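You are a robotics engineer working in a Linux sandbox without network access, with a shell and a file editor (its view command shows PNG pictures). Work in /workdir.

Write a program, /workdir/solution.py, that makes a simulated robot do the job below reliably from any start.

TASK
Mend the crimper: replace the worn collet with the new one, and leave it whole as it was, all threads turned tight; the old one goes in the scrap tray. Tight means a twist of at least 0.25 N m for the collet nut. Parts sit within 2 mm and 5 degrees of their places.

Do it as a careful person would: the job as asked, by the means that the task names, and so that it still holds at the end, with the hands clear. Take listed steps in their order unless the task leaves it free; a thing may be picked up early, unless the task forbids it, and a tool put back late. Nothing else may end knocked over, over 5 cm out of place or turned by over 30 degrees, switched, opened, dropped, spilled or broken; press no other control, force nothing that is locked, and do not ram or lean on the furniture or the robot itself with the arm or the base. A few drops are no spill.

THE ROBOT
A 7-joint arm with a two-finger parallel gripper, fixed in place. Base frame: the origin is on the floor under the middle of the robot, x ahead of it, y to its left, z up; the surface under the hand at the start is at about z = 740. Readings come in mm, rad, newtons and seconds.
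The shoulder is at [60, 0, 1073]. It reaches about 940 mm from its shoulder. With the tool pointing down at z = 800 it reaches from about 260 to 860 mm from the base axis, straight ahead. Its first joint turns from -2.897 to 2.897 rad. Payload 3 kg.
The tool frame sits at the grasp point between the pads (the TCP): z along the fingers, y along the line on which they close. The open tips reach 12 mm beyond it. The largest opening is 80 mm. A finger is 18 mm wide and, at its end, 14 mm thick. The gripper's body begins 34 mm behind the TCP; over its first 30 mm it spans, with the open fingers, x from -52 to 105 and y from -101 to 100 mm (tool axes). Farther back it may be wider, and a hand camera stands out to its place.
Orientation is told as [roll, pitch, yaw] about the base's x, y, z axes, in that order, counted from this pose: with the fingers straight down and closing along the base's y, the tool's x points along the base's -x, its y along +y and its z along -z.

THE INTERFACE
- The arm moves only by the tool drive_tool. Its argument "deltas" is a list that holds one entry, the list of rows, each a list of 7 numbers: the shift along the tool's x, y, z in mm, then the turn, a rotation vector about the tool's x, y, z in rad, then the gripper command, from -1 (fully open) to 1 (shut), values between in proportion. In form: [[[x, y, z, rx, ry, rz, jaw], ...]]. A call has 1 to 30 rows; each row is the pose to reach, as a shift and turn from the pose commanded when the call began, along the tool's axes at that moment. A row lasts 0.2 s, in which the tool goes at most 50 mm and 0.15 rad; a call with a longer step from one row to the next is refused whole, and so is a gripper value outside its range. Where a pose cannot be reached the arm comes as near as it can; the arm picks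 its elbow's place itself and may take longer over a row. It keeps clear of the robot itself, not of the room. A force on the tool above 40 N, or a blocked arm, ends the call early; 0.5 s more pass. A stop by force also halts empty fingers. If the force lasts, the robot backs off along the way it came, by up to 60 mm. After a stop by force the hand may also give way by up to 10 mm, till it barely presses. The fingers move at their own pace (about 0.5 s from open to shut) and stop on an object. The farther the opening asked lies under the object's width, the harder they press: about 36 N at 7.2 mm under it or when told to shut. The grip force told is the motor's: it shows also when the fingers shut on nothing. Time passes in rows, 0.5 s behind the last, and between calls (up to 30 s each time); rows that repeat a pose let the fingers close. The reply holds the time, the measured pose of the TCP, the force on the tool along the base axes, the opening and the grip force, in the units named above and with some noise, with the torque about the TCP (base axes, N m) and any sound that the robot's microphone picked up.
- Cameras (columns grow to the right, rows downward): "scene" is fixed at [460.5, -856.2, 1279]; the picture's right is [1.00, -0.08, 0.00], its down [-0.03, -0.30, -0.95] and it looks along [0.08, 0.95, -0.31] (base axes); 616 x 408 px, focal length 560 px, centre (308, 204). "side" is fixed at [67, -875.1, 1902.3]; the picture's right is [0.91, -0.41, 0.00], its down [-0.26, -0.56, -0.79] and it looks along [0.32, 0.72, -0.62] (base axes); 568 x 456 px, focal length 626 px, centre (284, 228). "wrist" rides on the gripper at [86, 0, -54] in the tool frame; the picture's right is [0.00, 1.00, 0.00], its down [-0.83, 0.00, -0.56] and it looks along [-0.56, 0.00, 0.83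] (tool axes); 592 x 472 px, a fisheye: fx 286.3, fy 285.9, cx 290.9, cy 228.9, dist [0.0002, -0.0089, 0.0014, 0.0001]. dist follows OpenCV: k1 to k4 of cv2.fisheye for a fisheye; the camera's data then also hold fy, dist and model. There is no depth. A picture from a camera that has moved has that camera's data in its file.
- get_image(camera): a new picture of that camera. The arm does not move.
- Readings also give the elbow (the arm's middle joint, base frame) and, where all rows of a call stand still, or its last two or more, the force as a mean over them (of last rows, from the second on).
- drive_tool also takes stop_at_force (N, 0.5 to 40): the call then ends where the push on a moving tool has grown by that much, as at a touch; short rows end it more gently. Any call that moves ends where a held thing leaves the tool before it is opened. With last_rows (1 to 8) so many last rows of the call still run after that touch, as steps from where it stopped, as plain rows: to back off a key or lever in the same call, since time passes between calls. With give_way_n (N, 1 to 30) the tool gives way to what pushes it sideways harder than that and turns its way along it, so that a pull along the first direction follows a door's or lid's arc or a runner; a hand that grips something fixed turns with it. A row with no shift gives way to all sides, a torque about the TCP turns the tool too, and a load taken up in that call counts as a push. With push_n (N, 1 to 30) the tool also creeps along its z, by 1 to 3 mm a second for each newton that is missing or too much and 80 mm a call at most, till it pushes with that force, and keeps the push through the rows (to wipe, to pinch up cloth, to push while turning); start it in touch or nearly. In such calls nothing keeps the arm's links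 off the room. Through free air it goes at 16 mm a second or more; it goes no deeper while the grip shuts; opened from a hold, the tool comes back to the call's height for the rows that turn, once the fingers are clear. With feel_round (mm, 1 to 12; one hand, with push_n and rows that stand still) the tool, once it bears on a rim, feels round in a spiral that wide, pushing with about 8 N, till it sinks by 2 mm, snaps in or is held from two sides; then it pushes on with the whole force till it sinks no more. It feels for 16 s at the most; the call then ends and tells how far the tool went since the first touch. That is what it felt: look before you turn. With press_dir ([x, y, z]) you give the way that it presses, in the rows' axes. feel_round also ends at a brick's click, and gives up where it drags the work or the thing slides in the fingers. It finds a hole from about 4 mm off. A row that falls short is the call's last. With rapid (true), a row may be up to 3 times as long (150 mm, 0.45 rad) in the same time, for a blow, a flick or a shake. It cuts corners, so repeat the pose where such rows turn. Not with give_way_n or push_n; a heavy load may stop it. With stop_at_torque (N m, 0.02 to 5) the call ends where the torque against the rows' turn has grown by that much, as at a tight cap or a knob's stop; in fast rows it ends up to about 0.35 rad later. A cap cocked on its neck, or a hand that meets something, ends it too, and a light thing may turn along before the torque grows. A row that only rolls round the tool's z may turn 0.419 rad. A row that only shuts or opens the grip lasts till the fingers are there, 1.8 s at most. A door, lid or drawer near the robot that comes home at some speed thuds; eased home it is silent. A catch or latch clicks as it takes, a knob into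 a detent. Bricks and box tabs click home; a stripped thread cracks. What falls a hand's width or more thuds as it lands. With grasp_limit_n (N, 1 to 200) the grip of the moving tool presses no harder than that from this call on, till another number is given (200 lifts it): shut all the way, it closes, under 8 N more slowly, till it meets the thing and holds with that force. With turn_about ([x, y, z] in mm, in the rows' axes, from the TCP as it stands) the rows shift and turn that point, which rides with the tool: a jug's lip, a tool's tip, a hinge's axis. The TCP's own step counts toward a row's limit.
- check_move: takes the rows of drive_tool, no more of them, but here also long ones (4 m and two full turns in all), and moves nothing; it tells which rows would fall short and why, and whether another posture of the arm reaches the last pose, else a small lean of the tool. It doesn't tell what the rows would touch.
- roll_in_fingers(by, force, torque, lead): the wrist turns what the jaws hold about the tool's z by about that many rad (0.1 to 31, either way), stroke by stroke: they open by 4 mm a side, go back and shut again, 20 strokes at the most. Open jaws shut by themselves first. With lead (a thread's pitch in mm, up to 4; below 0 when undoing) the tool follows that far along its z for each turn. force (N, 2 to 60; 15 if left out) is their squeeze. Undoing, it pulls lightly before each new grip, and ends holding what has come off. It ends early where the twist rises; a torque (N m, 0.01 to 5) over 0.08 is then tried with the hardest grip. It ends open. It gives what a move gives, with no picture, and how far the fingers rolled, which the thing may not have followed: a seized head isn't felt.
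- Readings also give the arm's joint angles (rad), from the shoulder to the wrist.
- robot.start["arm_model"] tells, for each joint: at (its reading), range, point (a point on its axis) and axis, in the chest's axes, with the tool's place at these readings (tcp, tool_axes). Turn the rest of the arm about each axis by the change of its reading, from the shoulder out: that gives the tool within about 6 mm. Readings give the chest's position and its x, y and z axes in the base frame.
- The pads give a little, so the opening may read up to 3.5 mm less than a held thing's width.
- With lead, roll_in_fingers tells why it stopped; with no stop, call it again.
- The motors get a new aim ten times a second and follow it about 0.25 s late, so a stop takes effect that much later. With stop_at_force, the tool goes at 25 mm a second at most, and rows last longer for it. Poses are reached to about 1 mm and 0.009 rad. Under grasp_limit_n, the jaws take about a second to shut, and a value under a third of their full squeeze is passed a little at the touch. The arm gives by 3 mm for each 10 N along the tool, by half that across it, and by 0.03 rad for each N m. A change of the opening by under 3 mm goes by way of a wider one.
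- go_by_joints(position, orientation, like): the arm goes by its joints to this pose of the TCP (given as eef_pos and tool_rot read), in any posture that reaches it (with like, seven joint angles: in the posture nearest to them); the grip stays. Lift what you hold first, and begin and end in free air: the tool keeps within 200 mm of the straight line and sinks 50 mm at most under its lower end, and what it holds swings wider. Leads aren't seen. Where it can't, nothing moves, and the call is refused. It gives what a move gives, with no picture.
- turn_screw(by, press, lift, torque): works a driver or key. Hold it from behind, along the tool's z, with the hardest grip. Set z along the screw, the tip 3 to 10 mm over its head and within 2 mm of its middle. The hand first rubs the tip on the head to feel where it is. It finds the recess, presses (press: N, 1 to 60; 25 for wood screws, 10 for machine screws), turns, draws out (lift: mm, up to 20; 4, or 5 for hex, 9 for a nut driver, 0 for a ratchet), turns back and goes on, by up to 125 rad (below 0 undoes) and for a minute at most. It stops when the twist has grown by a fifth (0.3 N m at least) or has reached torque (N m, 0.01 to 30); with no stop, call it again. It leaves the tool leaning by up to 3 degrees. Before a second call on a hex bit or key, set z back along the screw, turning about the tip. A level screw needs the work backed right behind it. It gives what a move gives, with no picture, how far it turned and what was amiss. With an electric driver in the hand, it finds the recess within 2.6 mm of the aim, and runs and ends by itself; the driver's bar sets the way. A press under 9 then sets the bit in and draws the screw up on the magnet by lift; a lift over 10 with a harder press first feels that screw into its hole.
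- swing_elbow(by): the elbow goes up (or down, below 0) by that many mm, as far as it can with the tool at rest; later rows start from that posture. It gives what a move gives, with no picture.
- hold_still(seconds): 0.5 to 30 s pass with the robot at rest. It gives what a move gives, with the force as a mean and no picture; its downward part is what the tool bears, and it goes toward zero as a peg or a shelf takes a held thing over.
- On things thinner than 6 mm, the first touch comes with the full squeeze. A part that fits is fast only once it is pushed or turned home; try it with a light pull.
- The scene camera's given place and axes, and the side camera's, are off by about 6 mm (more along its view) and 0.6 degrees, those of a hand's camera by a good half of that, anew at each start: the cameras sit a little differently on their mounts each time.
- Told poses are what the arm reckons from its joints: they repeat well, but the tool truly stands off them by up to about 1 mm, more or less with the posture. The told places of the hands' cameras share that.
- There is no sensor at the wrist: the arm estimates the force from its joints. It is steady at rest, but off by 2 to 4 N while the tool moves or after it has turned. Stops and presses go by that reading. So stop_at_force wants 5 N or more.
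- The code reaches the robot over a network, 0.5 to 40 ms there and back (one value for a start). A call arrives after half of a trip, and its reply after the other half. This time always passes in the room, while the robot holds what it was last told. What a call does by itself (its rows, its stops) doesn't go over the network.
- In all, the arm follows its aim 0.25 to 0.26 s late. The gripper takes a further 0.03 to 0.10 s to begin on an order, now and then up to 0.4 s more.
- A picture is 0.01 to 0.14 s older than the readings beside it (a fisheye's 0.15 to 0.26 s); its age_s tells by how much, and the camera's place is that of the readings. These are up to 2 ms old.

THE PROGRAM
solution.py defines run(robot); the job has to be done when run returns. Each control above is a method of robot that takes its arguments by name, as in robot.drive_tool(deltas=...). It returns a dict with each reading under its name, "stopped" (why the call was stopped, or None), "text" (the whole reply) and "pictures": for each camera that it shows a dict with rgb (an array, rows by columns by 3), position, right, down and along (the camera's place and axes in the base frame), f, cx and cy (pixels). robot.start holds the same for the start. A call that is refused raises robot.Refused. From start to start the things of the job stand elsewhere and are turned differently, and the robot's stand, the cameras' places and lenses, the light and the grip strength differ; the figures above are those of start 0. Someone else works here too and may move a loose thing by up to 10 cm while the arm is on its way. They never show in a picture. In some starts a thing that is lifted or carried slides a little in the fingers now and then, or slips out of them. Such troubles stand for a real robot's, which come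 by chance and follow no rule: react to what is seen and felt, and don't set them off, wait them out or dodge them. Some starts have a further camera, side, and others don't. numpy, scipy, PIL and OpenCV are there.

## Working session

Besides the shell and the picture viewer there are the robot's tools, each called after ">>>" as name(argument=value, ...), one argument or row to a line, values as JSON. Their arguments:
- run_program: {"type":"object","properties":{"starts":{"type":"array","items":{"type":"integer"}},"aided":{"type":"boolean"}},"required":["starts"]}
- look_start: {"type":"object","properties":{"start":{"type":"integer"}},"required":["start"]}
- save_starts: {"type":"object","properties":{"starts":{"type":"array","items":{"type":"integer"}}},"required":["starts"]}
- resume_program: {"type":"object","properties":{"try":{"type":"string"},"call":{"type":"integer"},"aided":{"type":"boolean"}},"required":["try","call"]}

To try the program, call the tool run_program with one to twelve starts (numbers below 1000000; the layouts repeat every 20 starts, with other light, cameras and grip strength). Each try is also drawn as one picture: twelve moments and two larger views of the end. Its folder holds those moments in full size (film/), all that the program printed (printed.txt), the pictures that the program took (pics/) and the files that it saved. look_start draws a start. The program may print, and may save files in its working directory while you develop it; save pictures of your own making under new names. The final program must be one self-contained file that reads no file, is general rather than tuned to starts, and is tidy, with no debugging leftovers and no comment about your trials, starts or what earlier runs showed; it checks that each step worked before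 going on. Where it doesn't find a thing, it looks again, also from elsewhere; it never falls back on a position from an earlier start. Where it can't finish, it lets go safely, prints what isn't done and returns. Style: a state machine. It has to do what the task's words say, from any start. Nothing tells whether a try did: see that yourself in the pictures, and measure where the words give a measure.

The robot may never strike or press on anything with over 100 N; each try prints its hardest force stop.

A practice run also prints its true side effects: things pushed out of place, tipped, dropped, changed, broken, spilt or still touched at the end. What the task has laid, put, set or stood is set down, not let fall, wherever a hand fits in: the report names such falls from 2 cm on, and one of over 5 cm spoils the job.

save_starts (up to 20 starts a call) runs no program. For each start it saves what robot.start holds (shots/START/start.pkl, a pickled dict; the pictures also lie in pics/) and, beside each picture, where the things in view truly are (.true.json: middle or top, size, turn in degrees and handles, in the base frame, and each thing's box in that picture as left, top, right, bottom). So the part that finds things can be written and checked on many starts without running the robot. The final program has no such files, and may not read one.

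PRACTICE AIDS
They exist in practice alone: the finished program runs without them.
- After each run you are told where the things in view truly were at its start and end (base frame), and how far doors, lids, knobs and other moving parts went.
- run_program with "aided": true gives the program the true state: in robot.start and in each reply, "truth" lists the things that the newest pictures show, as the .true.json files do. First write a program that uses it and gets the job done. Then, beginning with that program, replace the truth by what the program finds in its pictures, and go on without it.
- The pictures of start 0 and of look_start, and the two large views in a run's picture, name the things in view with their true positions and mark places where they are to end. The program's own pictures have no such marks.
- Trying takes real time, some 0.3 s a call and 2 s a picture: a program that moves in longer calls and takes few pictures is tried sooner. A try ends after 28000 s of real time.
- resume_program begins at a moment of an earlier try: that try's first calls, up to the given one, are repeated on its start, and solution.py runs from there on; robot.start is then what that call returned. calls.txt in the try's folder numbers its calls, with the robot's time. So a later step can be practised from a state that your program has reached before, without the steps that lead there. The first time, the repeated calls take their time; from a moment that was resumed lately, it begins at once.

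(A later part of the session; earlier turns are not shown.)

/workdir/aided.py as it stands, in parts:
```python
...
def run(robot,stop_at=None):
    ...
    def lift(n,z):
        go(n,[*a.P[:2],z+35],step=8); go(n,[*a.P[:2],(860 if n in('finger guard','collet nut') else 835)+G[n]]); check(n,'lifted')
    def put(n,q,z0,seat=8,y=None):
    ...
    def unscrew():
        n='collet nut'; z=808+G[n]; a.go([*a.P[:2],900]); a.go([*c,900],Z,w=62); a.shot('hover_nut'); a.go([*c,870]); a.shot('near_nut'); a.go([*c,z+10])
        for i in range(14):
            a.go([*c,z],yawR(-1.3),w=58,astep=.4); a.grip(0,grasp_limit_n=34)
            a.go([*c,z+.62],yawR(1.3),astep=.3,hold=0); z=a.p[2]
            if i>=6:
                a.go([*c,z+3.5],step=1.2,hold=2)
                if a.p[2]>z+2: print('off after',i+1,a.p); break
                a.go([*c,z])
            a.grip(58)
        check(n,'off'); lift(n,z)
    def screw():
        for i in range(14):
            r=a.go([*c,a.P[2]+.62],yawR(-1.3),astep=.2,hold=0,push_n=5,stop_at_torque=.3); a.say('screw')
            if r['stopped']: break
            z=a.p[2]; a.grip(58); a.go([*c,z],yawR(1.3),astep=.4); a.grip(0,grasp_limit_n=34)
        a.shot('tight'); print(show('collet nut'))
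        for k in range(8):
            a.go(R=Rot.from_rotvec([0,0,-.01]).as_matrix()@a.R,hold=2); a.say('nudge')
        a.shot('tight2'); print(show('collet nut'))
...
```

>>> run_program(
  starts=[0],
  aided=true,
)

```text
start 0: the program crashed; ended at 38 s after 39 calls; force stops 0; side effects: none; picture: runs/010_start0/film.png
truly, at the start (base frame, mm): new collet middle [517.0, 241.0, 759.0], turned 42.0 degrees; collet nut middle [610.0, 320.0, 824.0], turned -90.0 degrees; finger guard middle [610.0, 320.0, 819.0], turned -90.0 degrees; scrap top [643.0, 145.0, 744.0], turned 95.0 degrees; scrap tray middle [643.0, 145.0, 755.0], turned 95.0 degrees
truly, at the end (base frame, mm): new collet middle [517.0, 241.0, 759.0], turned 42.0 degrees; collet nut middle [610.0, 320.0, 824.0], turned -90.0 degrees; finger guard middle [521.0, 470.0, 769.0], turned -90.0 degrees; worn collet middle [610.0, 320.0, 820.0], turned -90.0 degrees; scrap top [643.0, 145.0, 744.0], turned 95.0 degrees; scrap tray middle [643.0, 145.0, 755.0], turned 95.0 degrees; leaflet middle [870.0, 232.0, 873.0], turned -80.0 degrees; red plug middle [609.0, 32.0, 746.0], turned -90.0 degrees; red air hose middle [493.0, -10.0, 743.0]; red plug middle [609.0, -52.0, 746.0], turned -90.0 degrees; green plug middle [609.0, -108.0, 746.0], turned -90.0 degrees
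gripped finger guard o 58.1 off [-0.47  0.03 13.1 ] tilt 0 t 22.9
   t 24.6 p [609.8, 320.0, 866.3] r [-0.002, -0.002, 0.0] F [0.1, -0.3, -2.5] T [-0.18, -0.17, -0.03] o 58.1 g 28.2 pop 
lifted finger guard o 58.1 off [-0.07  0.03 12.7 ] tilt 0 t 25.5
over finger guard o 58.1 off [ 0.03 -0.27 12.6 ] tilt 0 t 27.3
   put dz -0.10000000000002274
down finger guard o 58.1 off [-0.77 -0.55 12.9 ] tilt 0 t 30.6
   left finger guard ([521.0, 470.0, 769.0], -90.0, 0, [740.0, 798.0])
Traceback (most recent call last):
  File "/workdir/aided.py", line 139, in run
    try: unscrew(); put(n,spot(n),740); let(n)
         ~~~~~~~^^
  File "/workdir/aided.py", line 117, in unscrew
    a.go([*c,z],yawR(-1.3),w=58,astep=.4); a.grip(0,grasp_limit_n=34)
    ~~~~^^^^^^^^^^^^^^^^^^^^^^^^^^^^^^^^^
  File "/workdir/aided.py", line 37, in go
    return s.path(poses+poses[-1:]*hold,**k)
           ~~~~~~^^^^^^^^^^^^^^^^^^^^^^^^^^^
  File "/workdir/aided.py", line 23, in path
    r=s.last=s.r.drive_tool(deltas=[rows],**k)
             ~~~~~~~~~~~~~~^^^^^^^^^^^^^^^^^^^
Refused: row 1 steps farther than a row can; nothing moved
```

```bash
cd /workdir; cut -c1-220 runs/010*/printed.txt
```

```text
gripped finger guard o 58.1 off [-0.47  0.03 13.1 ] tilt 0 t 22.9
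   t 24.6 p [609.8, 320.0, 866.3] r [-0.002, -0.002, 0.0] F [0.1, -0.3, -2.5] T [-0.18, -0.17, -0.03] o 58.1 g 28.2 pop 
lifted finger guard o 58.1 off [-0.07  0.03 12.7 ] tilt 0 t 25.5
over finger guard o 58.1 off [ 0.03 -0.27 12.6 ] tilt 0 t 27.3
   put dz -0.10000000000002274
down finger guard o 58.1 off [-0.77 -0.55 12.9 ] tilt 0 t 30.6
   left finger guard ([521.0, 470.0, 769.0], -90.0, 0, [740.0, 798.0])
Traceback (most recent call last):
  File "/workdir/aided.py", line 139, in run
    try: unscrew(); put(n,spot(n),740); let(n)
         ~~~~~~~^^
  File "/workdir/aided.py", line 117, in unscrew
    a.go([*c,z],yawR(-1.3),w=58,astep=.4); a.grip(0,grasp_limit_n=34)
    ~~~~^^^^^^^^^^^^^^^^^^^^^^^^^^^^^^^^^
  File "/workdir/aided.py", line 37, in go
    return s.path(poses+poses[-1:]*hold,**k)
           ~~~~~~^^^^^^^^^^^^^^^^^^^^^^^^^^^
  File "/workdir/aided.py", line 23, in path
    r=s.last=s.r.drive_tool(deltas=[rows],**k)
             ~~~~~~~~~~~~~~^^^^^^^^^^^^^^^^^^^
Refused: row 1 steps farther than a row can; nothing moved
```

```bash
cd /workdir; sed -i 's/a.go(\[\*c,z+10\])$/a.go([*c,z],stop_at_force=10); a.go([*c,z])/; s/a.go(\[\*c,z\],yawR(-1.3),w=58,astep=.4)/a.go([*c,z],w=58,hold=0); a.go(None,yawR(-1.3),astep=.4)/; s/a.grip(58); a.go(\[\*c,z\],yawR(1.3),astep=.4)/a.grip(58); a.go([*c,z],yawR(-1.3),hold=0); a.go(None,yawR(1.3),astep=.4)/' aided.py
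```

```text
(no output)
```

>>> run_program(
  starts=[0],
  aided=true,
)

```text
start 0: the program ran to its end; ended at 198 s after 182 calls; force stops 0; side effects: ch ring on the floor; picture: runs/011_start0/film.png
truly, at the start (base frame, mm): new collet middle [517.0, 241.0, 759.0], turned 42.0 degrees; collet nut middle [610.0, 320.0, 824.0], turned -90.0 degrees; finger guard middle [610.0, 320.0, 819.0], turned -90.0 degrees; scrap top [643.0, 145.0, 744.0], turned 95.0 degrees; scrap tray middle [643.0, 145.0, 755.0], turned 95.0 degrees
truly, at the end (base frame, mm): new collet middle [610.0, 320.0, 820.0], turned 23.0 degrees; collet nut middle [419.0, 311.0, 756.0], turned 97.0 degrees; finger guard middle [520.0, 470.0, 769.0], turned -90.0 degrees; worn collet middle [643.0, 146.0, 763.0], turned -90.0 degrees; scrap top [643.0, 145.0, 744.0], turned 95.0 degrees; scrap tray middle [643.0, 145.0, 755.0], turned 95.0 degrees; leaflet middle [870.0, 232.0, 873.0], turned -80.0 degrees; red plug middle [609.0, 32.0, 746.0], turned -90.0 degrees; red air hose middle [493.0, -10.0, 743.0]; red plug middle [609.0, -52.0, 746.0], turned -90.0 degrees
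 28.2 pop 
lifted finger guard o 58.1 off [-0.02  0.1  12.5 ] tilt 0 t 25.6
over finger guard o 58.1 off [-0.73 -0.2  12.6 ] tilt 0 t 27.3
   put dz -0.10000000000002274
down finger guard o 58.1 off [-0.4 -0.2 12.9] tilt 0 t 30.6
   left finger guard ([520.0, 470.0, 769.0], -90.0, 0, [740.0, 798.0])
off after 9 [609.3 319.4 836.2]
off collet nut o 42.6 off [ 0.2  -0.8   2.19] tilt 0 t 112.5
lifted collet nut o 42.6 off [ 0.16 -0.57  1.5 ] tilt 0 t 115.8
over collet nut o 42.6 off [-0.5  0.   1.9] tilt 0 t 118.6
   put dz -2.7000000000000455
down collet nut o 42.6 off [0.5 0.3 1.3] tilt 0 t 121.9
   left collet nut ([419.0, 311.0, 756.0], 97.0, 0, [740.0, 773.0])
gripped thrust ring o 29.3 off [-0.38 -0.19  7.8 ] tilt 1 t 134.5
lifted thrust ring o 29.3 off [-1.08  0.01  8.2 ] tilt 1 t 137.1
over thrust ring o 28.5 off [-9.5  0.1  9.4] tilt 33 t 139.5
   put dz 6.7999999999999545
down thrust ring o 28.5 off [-9.2  0.3  8.3] tilt 23 t 142.2
   left thrust ring ([432.0, 153.0, 746.0], -73.0, 0, [740.0, 752.0])
gripped worn collet o 18.6 off [-0.4  -0.56 11.1 ] tilt 0 t 153.1
lifted worn collet o 18.6 off [-0.3   0.42 10.7 ] tilt 0 t 155.7
over worn collet o 18.6 off [-0.3  -0.48 11.4 ] tilt 0 t 157.7
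   put dz 0.0
down worn collet o 18.6 off [-0.58  0.32 11.  ] tilt 0 t 160.6
   left worn collet ([643.0, 146.0, 763.0], -90.0, 0, [744.0, 782.0])
gripped new collet o 18.6 off [-0.44 -0.68 10.9 ] tilt 0 t 174.0
lifted new collet o 18.6 off [-0.4  -0.36 10.6 ] tilt 0 t 176.8
over new collet o 18.6 off [-0.26 -0.75 11.2 ] tilt 0 t 178.4
   put dz 11.799999999999955
down new collet o 18.6 off [-0.05 -0.42 10.8 ] tilt 0 t 180.5
   left new collet ([610.0, 320.0, 820.0], 27.0, 0, [801.0, 839.0])
gripped thrust ring o 28.5 off [-0.7   0.21  7.9 ] tilt 0 t 191.2
lifted thrust ring o 28.5 off [-0.62  0.31  8.2 ] tilt 0 t 194.0
   t 196.5 p [609.1, 321.6, 848.0] r [-0.007, 0.005, 0.005] F [-0.3, 0.4, -1.3] T [-0.52, 0.02, 0.09] o 12.5 g 26.3  stopped in row 8: the held thing left the tool; the commanded pose is now the measured one
stopped thrust ring o 12.5 off [166.11 -91.13  91.47] tilt 96 t 196.5
LOST t 196.5 p [609.1, 321.6, 848.0] r [-0.007, 0.005, 0.005] F [-0.3, 0.4, -1.3] T [-0.52, 0.02, 0.09] o 12.5 g 26.3  stopped in row 8: the held thing left the tool; the commanded pose is now the measured one
   t 197.9 p [609.0, 321.5, 930.6] r [-0.007, 0.005, 0.005] F [0.4, 0.7, -1.6] T [-0.3, 0.19, 0.07] o 79.8 g 0.0 thud, thud 
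   -> None
   -> None
GIVE UP thrust ring
```

```bash
cd /workdir; cut -c1-220 runs/011*/printed.txt | tail -n +7
```

```text
   left finger guard ([520.0, 470.0, 769.0], -90.0, 0, [740.0, 798.0])
off after 9 [609.3 319.4 836.2]
off collet nut o 42.6 off [ 0.2  -0.8   2.19] tilt 0 t 112.5
lifted collet nut o 42.6 off [ 0.16 -0.57  1.5 ] tilt 0 t 115.8
over collet nut o 42.6 off [-0.5  0.   1.9] tilt 0 t 118.6
   put dz -2.7000000000000455
down collet nut o 42.6 off [0.5 0.3 1.3] tilt 0 t 121.9
   left collet nut ([419.0, 311.0, 756.0], 97.0, 0, [740.0, 773.0])
gripped thrust ring o 29.3 off [-0.38 -0.19  7.8 ] tilt 1 t 134.5
lifted thrust ring o 29.3 off [-1.08  0.01  8.2 ] tilt 1 t 137.1
over thrust ring o 28.5 off [-9.5  0.1  9.4] tilt 33 t 139.5
   put dz 6.7999999999999545
down thrust ring o 28.5 off [-9.2  0.3  8.3] tilt 23 t 142.2
   left thrust ring ([432.0, 153.0, 746.0], -73.0, 0, [740.0, 752.0])
gripped worn collet o 18.6 off [-0.4  -0.56 11.1 ] tilt 0 t 153.1
lifted worn collet o 18.6 off [-0.3   0.42 10.7 ] tilt 0 t 155.7
over worn collet o 18.6 off [-0.3  -0.48 11.4 ] tilt 0 t 157.7
   put dz 0.0
down worn collet o 18.6 off [-0.58  0.32 11.  ] tilt 0 t 160.6
   left worn collet ([643.0, 146.0, 763.0], -90.0, 0, [744.0, 782.0])
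gripped new collet o 18.6 off [-0.44 -0.68 10.9 ] tilt 0 t 174.0
lifted new collet o 18.6 off [-0.4  -0.36 10.6 ] tilt 0 t 176.8
over new collet o 18.6 off [-0.26 -0.75 11.2 ] tilt 0 t 178.4
   put dz 11.799999999999955
down new collet o 18.6 off [-0.05 -0.42 10.8 ] tilt 0 t 180.5
   left new collet ([610.0, 320.0, 820.0], 27.0, 0, [801.0, 839.0])
gripped thrust ring o 28.5 off [-0.7   0.21  7.9 ] tilt 0 t 191.2
lifted thrust ring o 28.5 off [-0.62  0.31  8.2 ] tilt 0 t 194.0
   t 196.5 p [609.1, 321.6, 848.0] r [-0.007, 0.005, 0.005] F [-0.3, 0.4, -1.3] T [-0.52, 0.02, 0.09] o 12.5 g 26.3  stopped in row 8: the held thing left the tool; the commanded pose is now the measured one
stopped thrust ring o 12.5 off [166.11 -91.13  91.47] tilt 96 t 196.5
LOST t 196.5 p [609.1, 321.6, 848.0] r [-0.007, 0.005, 0.005] F [-0.3, 0.4, -1.3] T [-0.52, 0.02, 0.09] o 12.5 g 26.3  stopped in row 8: the held thing left the tool; the commanded pose is now the measured one
   t 197.9 p [609.0, 321.5, 930.6] r [-0.007, 0.005, 0.005] F [0.4, 0.7, -1.6] T [-0.3, 0.19, 0.07] o 79.8 g 0.0 thud, thud 
   -> None
   -> None
GIVE UP thrust ring
```

```bash
cd /workdir; ls runs/011*/x_*png | xargs -n1 basename | tr '\n' ' '; cat > zt.py <<'E'
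import sys,cv2,numpy as np
# zt.py cols scale x0 y0 x1 y1 files...
cols,s=int(sys.argv[1]),float(sys.argv[2]); x0,y0,x1,y1=map(int,sys.argv[3:7]); ims=[]
for f in sys.argv[7:]:
    im=cv2.imread(f)[y0:y1,x0:x1]; im=(255*(im/255.)**.7).astype(np.uint8); im=cv2.resize(im,None,fx=s,fy=s,interpolation=cv2.INTER_CUBIC)
    cv2.putText(im,f.split('/')[-1],(5,20),0,0.6,(0,255,255),2); ims.append(im)
while len(ims)%cols: ims.append(ims[0]*0)
cv2.imwrite('pics/t.png',np.vstack([np.hstack(ims[i:i+cols]) for i in range(0,len(ims),cols)]))
E
python3 zt.py 4 2.2 180 240 400 420 $(ls runs/011*/x_*{gripped,lifted,over,down,stopped,at}_thrust*.png | sort) runs/011*/x_*down_new*png
```

```text
x_001_top.png x_002_cal.png x_003_cal.png x_004_cal.png x_005_cal.png x_006_cal.png x_007_hover_fingerguard.png x_008_near_fingerguard.png x_009_at_fingerguard.png x_010_gripped_fingerguard.png x_011_lifted_fingerguard.png x_012_over_fingerguard.png x_013_down_fingerguard.png x_014_left_fingerguard.png x_015_hover_nut.png x_016_near_nut.png x_017_off_colletnut.png x_018_lifted_colletnut.png x_019_over_colletnut.png x_020_down_colletnut.png x_021_left_colletnut.png x_022_ring.png x_023_hover_thrustring.png x_024_near_thrustring.png x_025_at_thrustring.png x_026_gripped_thrustring.png x_027_lifted_thrustring.png x_028_over_thrustring.png x_029_down_thrustring.png x_030_left_thrustring.png x_031_hover_worncollet.png x_032_near_worncollet.png x_033_at_worncollet.png x_034_gripped_worncollet.png x_035_lifted_worncollet.png x_036_over_worncollet.png x_037_down_worncollet.png x_038_left_worncollet.png x_039_empty.png x_040_hover_newcollet.png x_041_near_newcollet.png x_042_at_newcollet.png x_043_gripped_newcollet.png x_044_lifted_newcollet.png x_045_over_newcollet.png x_046_down_newcollet.png x_047_left_newcollet.png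 x_048_hover_thrustring.png x_049_near_thrustring.png x_050_at_thrustring.png x_051_gripped_thrustring.png x_052_lifted_thrustring.png x_053_stopped_thrustring.png x_054_lost.png x_055_losts.png 
```

View /workdir/pics/t.png

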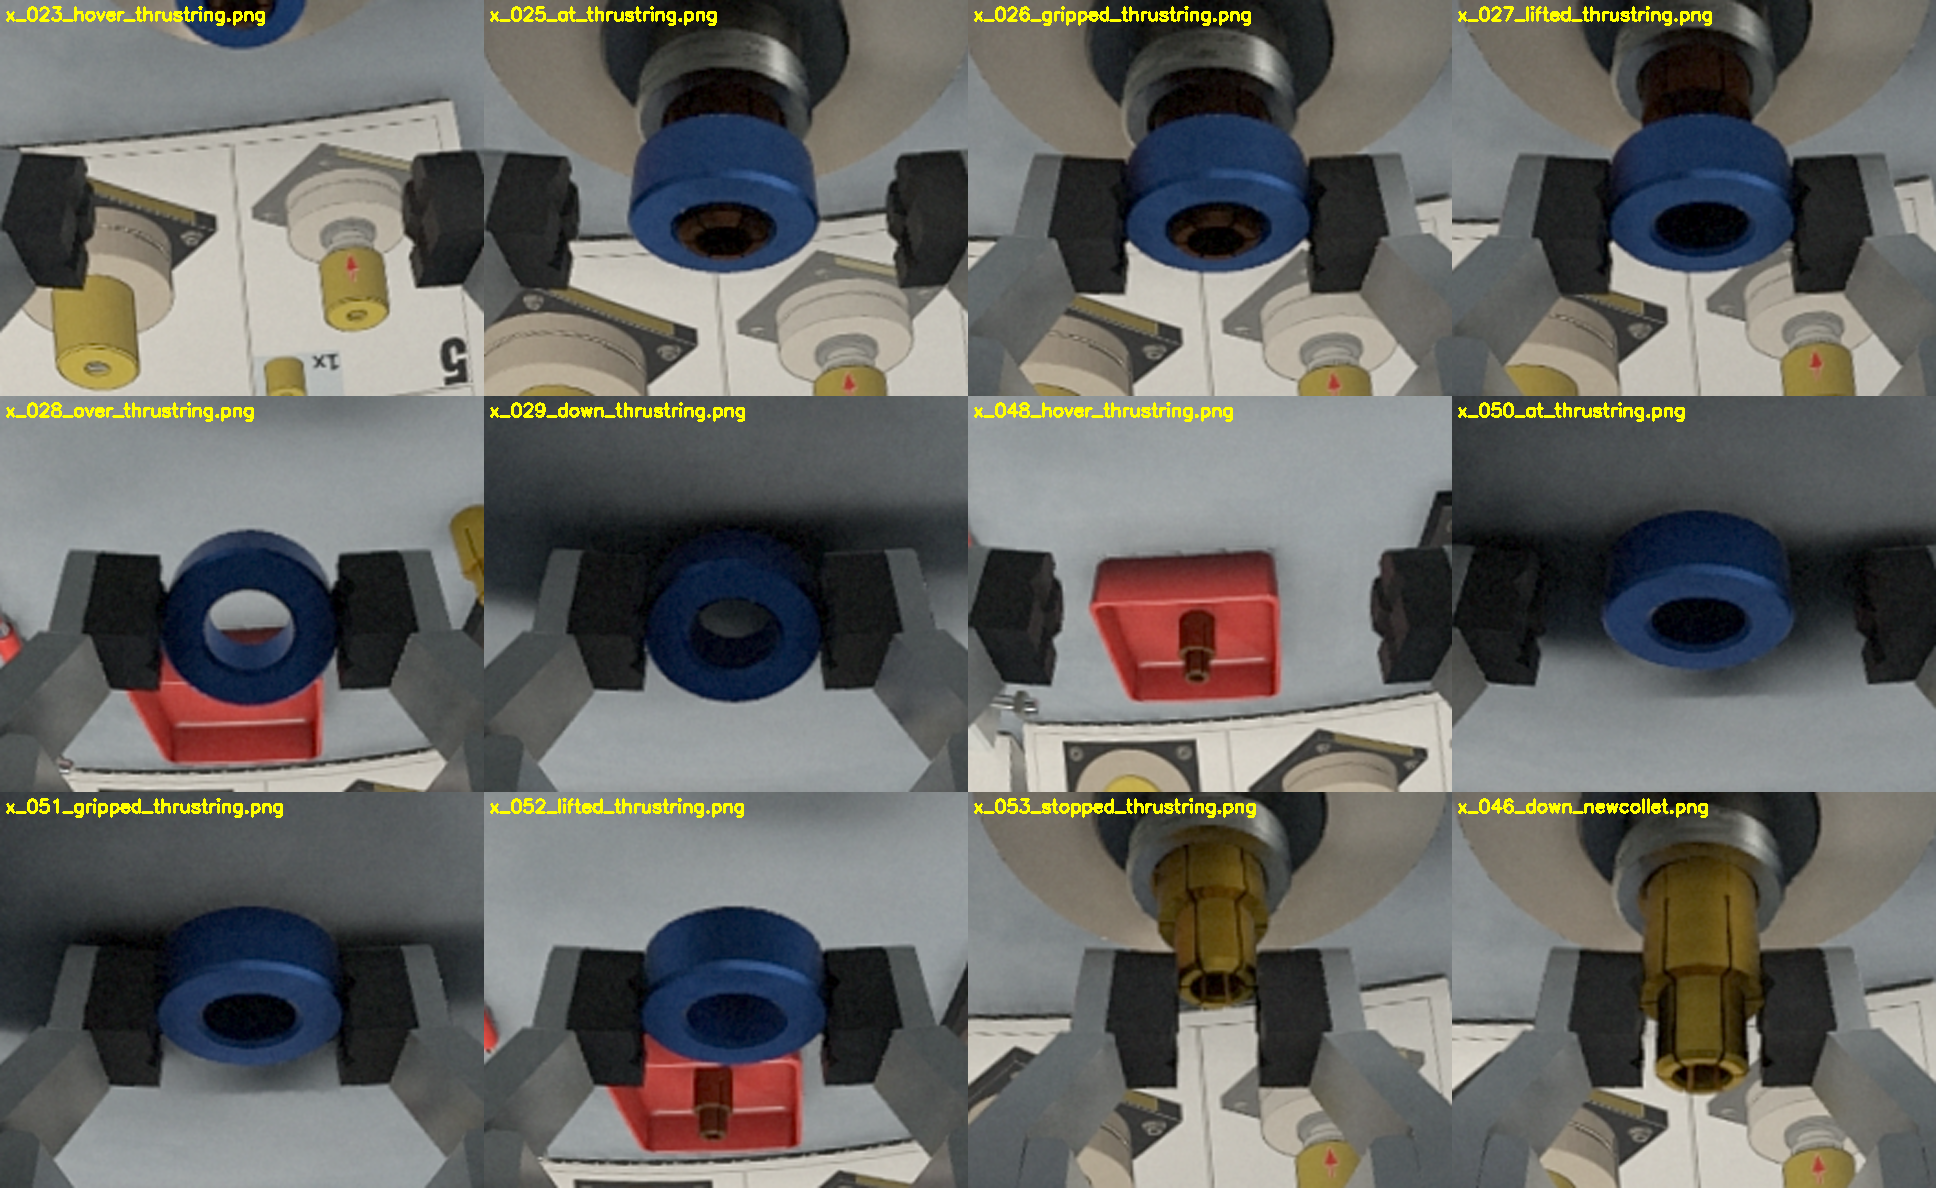

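```bash
cd /workdir; sed -i "s/(860 if n in('finger guard','collet nut') else 835)/(855 if n in('finger guard','collet nut','thrust ring') else 830)/" aided.py
```

```text
(no output)
```

>>> run_program(
  starts=[0,1,2,3],
  aided=true,
)

```text
start 0: the program ran to its end; ended at 118 s after 97 calls; force stops 0; side effects: none; picture: runs/012_start0/film.png
truly, at the start (base frame, mm): new collet middle [517.0, 241.0, 759.0], turned 42.0 degrees; collet nut middle [610.0, 320.0, 824.0], turned -90.0 degrees; finger guard middle [610.0, 320.0, 819.0], turned -90.0 degrees; scrap top [643.0, 145.0, 744.0], turned 95.0 degrees; scrap tray middle [643.0, 145.0, 755.0], turned 95.0 degrees
truly, at the end (base frame, mm): new collet middle [517.0, 241.0, 759.0], turned 42.0 degrees; thrust ring middle [610.0, 320.0, 831.0], turned -90.0 degrees; collet nut middle [432.0, 317.0, 762.0], turned 78.0 degrees; finger guard middle [520.0, 470.0, 769.0], turned -90.0 degrees; worn collet middle [610.0, 320.0, 820.0], turned -90.0 degrees; scrap top [643.0, 145.0, 744.0], turned 95.0 degrees; scrap tray middle [643.0, 145.0, 755.0], turned 95.0 degrees; red air hose middle [493.0, -10.0, 743.0]; red plug middle [609.0, 32.0, 746.0], turned -90.0 degrees; red plug middle [609.0, -52.0, 746.0], turned -90.0 degrees
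gripped finger guard o 58.1 off [-0.6  -0.15 12.9 ] tilt 0 t 23.1
   t 24.8 p [609.6, 320.0, 866.8] r [-0.004, 0.0, 0.0] F [0.8, -0.3, -2.7] T [-0.02, -0.05, -0.16] o 58.1 g 28.2 pop 
lifted finger guard o 58.1 off [-0.3  -0.14 12.8 ] tilt 0 t 25.7
over finger guard o 58.1 off [-0.5  0.5 12.6] tilt 0 t 27.5
   put dz -0.10000000000002274
down finger guard o 58.1 off [-0.1  -0.43 12.9 ] tilt 0 t 30.4
   left finger guard ([520.0, 470.0, 769.0], -90.0, 0, [740.0, 798.0])
off after 9 [609.6 320.  835.7]
off collet nut o 42.6 off [-0.11 -0.39  2.7 ] tilt 0 t 111.2
lifted collet nut o 42.6 off [ 0.74 -0.31  2.6 ] tilt 0 t 113.7
   t 117.0 p [419.9, 310.0, 875.8] r [0.0, 0.001, -0.003] F [1.0, 0.6, 0.6] T [-0.16, -0.14, 0.15] o 0.0 g 24.2 thud stopped in row 11: the held thing left the tool; the commanded pose is now the measured one
stopped collet nut o 0.0 off [-12.19   7.04 113.79] tilt 90 t 117.0
LOST t 117.0 p [419.9, 310.0, 875.8] r [0.0, 0.001, -0.003] F [1.0, 0.6, 0.6] T [-0.16, -0.14, 0.15] o 0.0 g 24.2 thud stopped in row 11: the held thing left the tool; the commanded pose is now the measured one
   -> ([432.0, 317.0, 762.0], 78.0, 90, [733.0, 791.0])
   -> ([432.0, 317.0, 762.0], 78.0, 90, [733.0, 791.0])

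start 1: the program ran to its end; ended at 261 s after 235 calls; force stops 0; side effects: none; picture: runs/012_start1/film.png
truly, at the start (base frame, mm): new collet middle [549.0, 162.0, 759.0], turned -130.0 degrees; collet nut middle [510.0, 270.0, 824.0], turned -90.0 degrees; finger guard middle [510.0, 270.0, 819.0], turned -90.0 degrees; worn collet middle [510.0, 270.0, 820.0], turned -90.0 degrees; scrap top [580.0, 425.0, 744.0], turned -90.0 degrees
truly, at the end (base frame, mm): new collet middle [510.0, 270.0, 820.0], turned -107.0 degrees; thrust ring middle [511.0, 270.0, 831.0], turned -90.0 degrees; collet nut middle [510.0, 270.0, 829.0], turned 86.0 degrees; finger guard middle [510.0, 270.0, 820.0], turned -90.0 degrees; worn collet middle [580.0, 426.0, 763.0], turned -90.0 degrees; scrap top [580.0, 425.0, 744.0], turned -90.0 degrees; scrap tray middle [580.0, 425.0, 755.0], turned -90.0 degrees; leaflet middle [806.0, 194.0, 873.0], turned -90.0 degrees; red plug middle [509.0, -18.0, 746.0], turned -90.0 degrees; red air hose middle [393.0, -60.0, 743.0]; red plug middle [509.0, -102.0, 746.0], turned -90.0 degrees
0.91 0.29 7.1 ] tilt 0 t 201.2
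over thrust ring o 29.3 off [ 0.83 -0.21  7.4 ] tilt 0 t 203.1
   put dz -0.10000000000002274
down thrust ring o 29.3 off [ 0.73 -0.11  7.4 ] tilt 0 t 205.6
   left thrust ring ([511.0, 270.0, 831.0], -90.0, 0, [825.0, 837.0])
gripped collet nut o 42.5 off [1.51 0.7  3.5 ] tilt 0 t 216.8
lifted collet nut o 42.5 off [ 0.92 -0.3   3.5 ] tilt 0 t 219.8
over collet nut o 42.5 off [1.62 0.19 3.69] tilt 0 t 222.7
   put dz 0.7000000000000455
down collet nut o 42.2 off [ 0.42 -0.01  4.7 ] tilt 0 t 225.7
   t 228.3 p [510.5, 269.5, 834.1] r [0.0, -0.002, -0.218] F [-2.1, 1.6, -1.8] T [-0.26, -0.1, 0.49] o 42.2 g 24.2  stopped in row 9: the torque grew by the amount asked; the commanded pose is now the measured one
screw t 228.3 p [510.5, 269.5, 834.1] r [0.0, -0.002, -0.218] F [-2.1, 1.6, -1.8] T [-0.26, -0.1, 0.49] o 42.2 g 24.2  stopped in row 9: the torque grew by the amount asked; the commanded pose is now the measured one
([510.0, 270.0, 829.0], 90.0, 0, [813.0, 846.0])
nudge t 229.4 p [510.5, 269.5, 834.1] r [0.0, -0.002, -0.228] F [-1.79, 2.32, -2.06] T [-0.36, -0.02, 0.52] o 42.2 g 24.9  
nudge t 230.6 p [510.5, 269.4, 834.1] r [0.0, -0.002, -0.236] F [-1.72, 2.36, -1.88] T [-0.32, 0.01, 0.3] o 42.2 g 24.7  
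nudge t 231.7 p [510.5, 269.4, 834.1] r [-0.002, -0.002, -0.243] F [-1.84, 2.49, -1.89] T [-0.52, -0.12, 0.37] o 42.2 g 24.8  
nudge t 232.8 p [510.5, 269.4, 834.1] r [-0.002, -0.002, -0.257] F [-0.95, 2.36, -2.09] T [-0.47, -0.07, 0.43] o 42.2 g 25.2  
nudge t 233.9 p [510.5, 269.4, 834.1] r [-0.002, -0.002, -0.265] F [-0.76, 2.99, -1.57] T [-0.45, -0.1, 0.38] o 42.2 g 24.2  
nudge t 235.0 p [510.5, 269.4, 834.1] r [-0.002, -0.002, -0.279] F [-0.62, 2.97, -1.74] T [-0.56, 0.02, 0.42] o 42.2 g 24.8  
nudge t 236.2 p [510.5, 269.4, 834.1] r [-0.002, -0.002, -0.286] F [-0.44, 3.06, -1.42] T [-0.42, -0.1, 0.43] o 42.2 g 24.6  
nudge t 237.3 p [510.5, 269.4, 834.1] r [-0.002, -0.002, -0.295] F [0.05, 2.78, -1.4] T [-0.54, -0.15, 0.29] o 42.2 g 24.4  
([510.0, 270.0, 829.0], 86.0, 0, [813.0, 846.0])
   left collet nut ([510.0, 270.0, 829.0], 86.0, 0, [813.0, 846.0])
gripped finger guard o 58.3 off [ 0.41  0.6  13.1 ] tilt 0 t 248.1
lifted finger guard o 58.3 off [-0.09  0.4  13.  ] tilt 0 t 251.2
over finger guard o 58.3 off [-0.09 -0.4  12.8 ] tilt 0 t 252.9
   put dz 1.2000000000000455
down finger guard o 58.3 off [ 0.21  0.6  13.2 ] tilt 0 t 257.4
   left finger guard ([510.0, 270.0, 820.0], -90.0, 0, [791.0, 849.0])
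DONE

start 2: the program ran to its end; ended at 180 s after 161 calls; force stops 0; side effects: none; picture: runs/012_start2/film.png
truly, at the start (base frame, mm): new collet middle [702.0, 270.0, 759.0], turned 87.0 degrees; collet nut middle [560.0, 370.0, 824.0], turned -90.0 degrees; finger guard middle [560.0, 370.0, 819.0], turned -90.0 degrees; worn collet middle [560.0, 370.0, 820.0], turned -90.0 degrees; scrap top [584.0, 217.0, 744.0], turned 10.0 degrees
truly, at the end (base frame, mm): new collet middle [702.0, 241.0, 750.0], turned 1.0 degrees; thrust ring middle [430.0, 201.0, 746.0], turned -90.0 degrees; collet nut middle [391.0, 361.0, 756.0], turned 100.0 degrees; finger guard middle [470.0, 521.0, 769.0], turned -90.0 degrees; worn collet middle [585.0, 218.0, 763.0], turned -90.0 degrees; scrap top [584.0, 217.0, 744.0], turned 10.0 degrees; leaflet middle [853.0, 317.0, 873.0], turned -96.0 degrees; scrap tray middle [584.0, 217.0, 755.0], turned 10.0 degrees; red plug middle [559.0, 82.0, 746.0], turned -90.0 degrees; red plug middle [559.0, -2.0, 746.0], turned -90.0 degrees; red air hose middle [443.0, 40.0, 743.0]; green plug middle [559.0, -58.0, 746.0], turned -90.0 degrees
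gripped finger guard o 58.1 off [ 0.03  0.23 13.6 ] tilt 0 t 23.3
   t 25.0 p [559.9, 369.5, 867.0] r [-0.002, -0.002, -0.002] F [-0.4, 0.6, -2.1] T [-0.09, 0.0, -0.05] o 58.1 g 28.7 pop 
lifted finger guard o 58.1 off [-0.17  0.33 13.3 ] tilt 0 t 26.0
over finger guard o 58.1 off [-0.67 -0.27 13.3 ] tilt 0 t 27.9
   put dz 0.6000000000000227
down finger guard o 58.1 off [ 0.23  0.23 13.6 ] tilt 0 t 30.9
   left finger guard ([470.0, 521.0, 769.0], -90.0, 0, [740.0, 798.0])
off after 9 [559.7 371.  838.4]
off collet nut o 42.2 off [-1.05 -0.01  5.4 ] tilt 0 t 114.7
lifted collet nut o 42.2 off [-1.06 -0.01  5.6 ] tilt 0 t 117.2
over collet nut o 42.2 off [-0.81  0.01  5.7 ] tilt 0 t 120.0
   put dz 1.1000000000000227
down collet nut o 42.2 off [-0.7  -0.39  5.1 ] tilt 0 t 122.9
   left collet nut ([391.0, 361.0, 756.0], 100.0, 0, [740.0, 773.0])
gripped thrust ring o 29.3 off [-0.08  0.62  7.7 ] tilt 0 t 135.3
lifted thrust ring o 29.3 off [-0.39  0.12  7.2 ] tilt 0 t 138.0
over thrust ring o 29.3 off [-0.09 -0.07  7.2 ] tilt 1 t 140.1
   put dz 0.10000000000002274
down thrust ring o 29.3 off [-0.48  0.42  7.6 ] tilt 0 t 143.1
   left thrust ring ([430.0, 201.0, 746.0], -90.0, 0, [740.0, 752.0])
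gripped worn collet o 19.0 off [-0.48 -0.58 10.8 ] tilt 1 t 153.9
lifted worn collet o 19.0 off [-0.38 -0.68 11.2 ] tilt 1 t 156.7
over worn collet o 19.0 off [-0.58  0.12 10.7 ] tilt 1 t 158.4
   put dz -0.20000000000004547
down worn collet o 19.0 off [-0.48 -0.09 10.8 ] tilt 1 t 161.5
   left worn collet ([585.0, 218.0, 763.0], -90.0, 0, [744.0, 782.0])
gripped new collet o 18.6 off [ 0.33 -0.19 11.3 ] tilt 0 t 174.9
   t 178.5 p [702.2, 270.5, 860.5] r [0.0, -0.005, -0.004] F [0.0, 0.5, 0.5] T [-0.09, -0.04, -0.09] o 0.0 g 23.0  stopped in row 3: the held thing left the tool; the commanded pose is now the measured one
stopped new collet o 0.0 off [  0.63 -29.5  110.5 ] tilt 90 t 178.5
LOST t 178.5 p [702.2, 270.5, 860.5] r [0.0, -0.005, -0.004] F [0.0, 0.5, 0.5] T [-0.09, -0.04, -0.09] o 0.0 g 23.0  stopped in row 3: the held thing left the tool; the commanded pose is now the measured one
   -> ([702.0, 241.0, 750.0], 1.0, 90, [737.0, 763.0])
   -> ([702.0, 241.0, 750.0], 1.0, 90, [737.0, 763.0])
GIVE UP new collet

start 3: the program crashed; ended at 272 s after 240 calls; force stops 1, the hardest at 42 N; side effects: ch nut is still touched; picture: runs/012_start3/film.png
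truly, at the start (base frame, mm): new collet middle [739.0, 295.0, 759.0], turned -81.0 degrees; collet nut middle [610.0, 320.0, 824.0], turned -90.0 degrees; finger guard middle [610.0, 320.0, 819.0], turned -90.0 degrees; scrap top [680.0, 475.0, 744.0], turned -90.0 degrees
truly, at the end (base frame, mm): new collet middle [610.0, 320.0, 820.0], turned -103.0 degrees; collet nut middle [610.0, 320.0, 828.0], turned 124.0 degrees; finger guard middle [520.0, 170.0, 769.0], turned -89.0 degrees; scrap top [681.0, 475.0, 744.0], turned -90.0 degrees; scrap tray middle [681.0, 475.0, 755.0], turned -90.0 degrees; red plug middle [609.0, 32.0, 746.0], turned -90.0 degrees; leaflet middle [913.0, 308.0, 873.0], turned -98.0 degrees; red air hose middle [493.0, -10.0, 743.0]; red plug middle [609.0, -52.0, 746.0], turned -90.0 degrees; green plug middle [609.0, -108.0, 746.0], turned -90.0 degrees
 off [ 0.76 -1.    7.2 ] tilt 0 t 202.3
over thrust ring o 29.2 off [ 0.9  -0.78  7.4 ] tilt 0 t 204.3
   put dz -0.39999999999997726
down thrust ring o 29.2 off [ 0.8 -0.6  7.1] tilt 0 t 206.7
   left thrust ring ([609.0, 320.0, 831.0], -90.0, 0, [825.0, 837.0])
gripped collet nut o 42.5 off [-0.2 -0.5  4.3] tilt 0 t 217.3
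lifted collet nut o 42.5 off [-0.6  -0.89  5.4 ] tilt 0 t 220.4
over collet nut o 42.5 off [-0.02 -0.11  5.2 ] tilt 0 t 223.2
   put dz 0.7000000000000455
down collet nut o 42.5 off [-0.38  0.1   4.7 ] tilt 0 t 226.2
screw t 229.3 p [610.2, 321.0, 834.2] r [0.002, 0.005, -1.311] F [0.0, 4.9, -0.5] T [-0.55, -0.37, -0.16] o 42.5 g 28.7  
screw t 238.4 p [610.0, 321.9, 832.4] r [0.0, 0.0, -1.293] F [1.9, 7.5, 2.4] T [-0.61, -0.13, -0.29] o 42.5 g 35.9  
screw t 246.9 p [609.8, 322.8, 829.1] r [0.002, 0.002, -1.3] F [1.8, 10.7, 3.1] T [-0.57, -0.22, -0.1] o 42.8 g 35.6  
screw t 256.8 p [608.8, 325.5, 825.3] r [-0.002, 0.003, -1.288] F [0.5, 20.7, 2.5] T [-0.53, -0.14, -0.1] o 42.0 g 35.8  
screw t 266.1 p [607.9, 329.1, 820.5] r [0.003, 0.003, -1.295] F [-2.6, 38.3, 3.0] T [-0.59, -0.15, -0.07] o 42.5 g 35.8  
   t 271.9 p [603.7, 290.6, 811.8] r [0.005, 0.028, 1.293] F [-11.52, -4.47, 5.02] T [-0.32, -0.03, -0.16] o 0.0 g 27.4  stopped in row 1: the force on the tool passed its limit at 42 N (the readings are from after the stop); the c
Traceback (most recent call last):
  File "/workdir/aided.py", line 147, in run
    n='collet nut'; again(lambda:(pick(n),put(n,c,813,y=1.3)),n); screw(); let(n)
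                                                                  ~~~~~^^
  File "/workdir/aided.py", line 127, in screw
    r=a.go([*c,a.P[2]+.62],yawR(-1.3),astep=.2,hold=0,push_n=5,stop_at_torque=.3); a.say('screw')
  File "/workdir/aided.py", line 37, in go
    return s.path(poses+poses[-1:]*hold,**k)
           ~~~~~~^^^^^^^^^^^^^^^^^^^^^^^^^^^
  File "/workdir/aided.py", line 23, in path
    r=s.last=s.r.drive_tool(deltas=[rows],**k)
             ~~~~~~~~~~~~~~^^^^^^^^^^^^^^^^^^^
Refused: row 1 steps farther than a row can; nothing moved
```

```bash
cd /workdir; R=runs/012_start1; python3 zt.py 4 1.7 145 100 435 420 $R/x_*near_fingerguard.png $R/x_*near_nut.png $R/x_*_ring.png $R/x_*empty.png $R/x_*near_worn*.png $R/x_*over_newcollet.png $R/x_*lifted_colletnut.png runs/012_start0/x_*stopped*.png runs/012_start2/x_*stopped*.png
```

```text
(no output)
```

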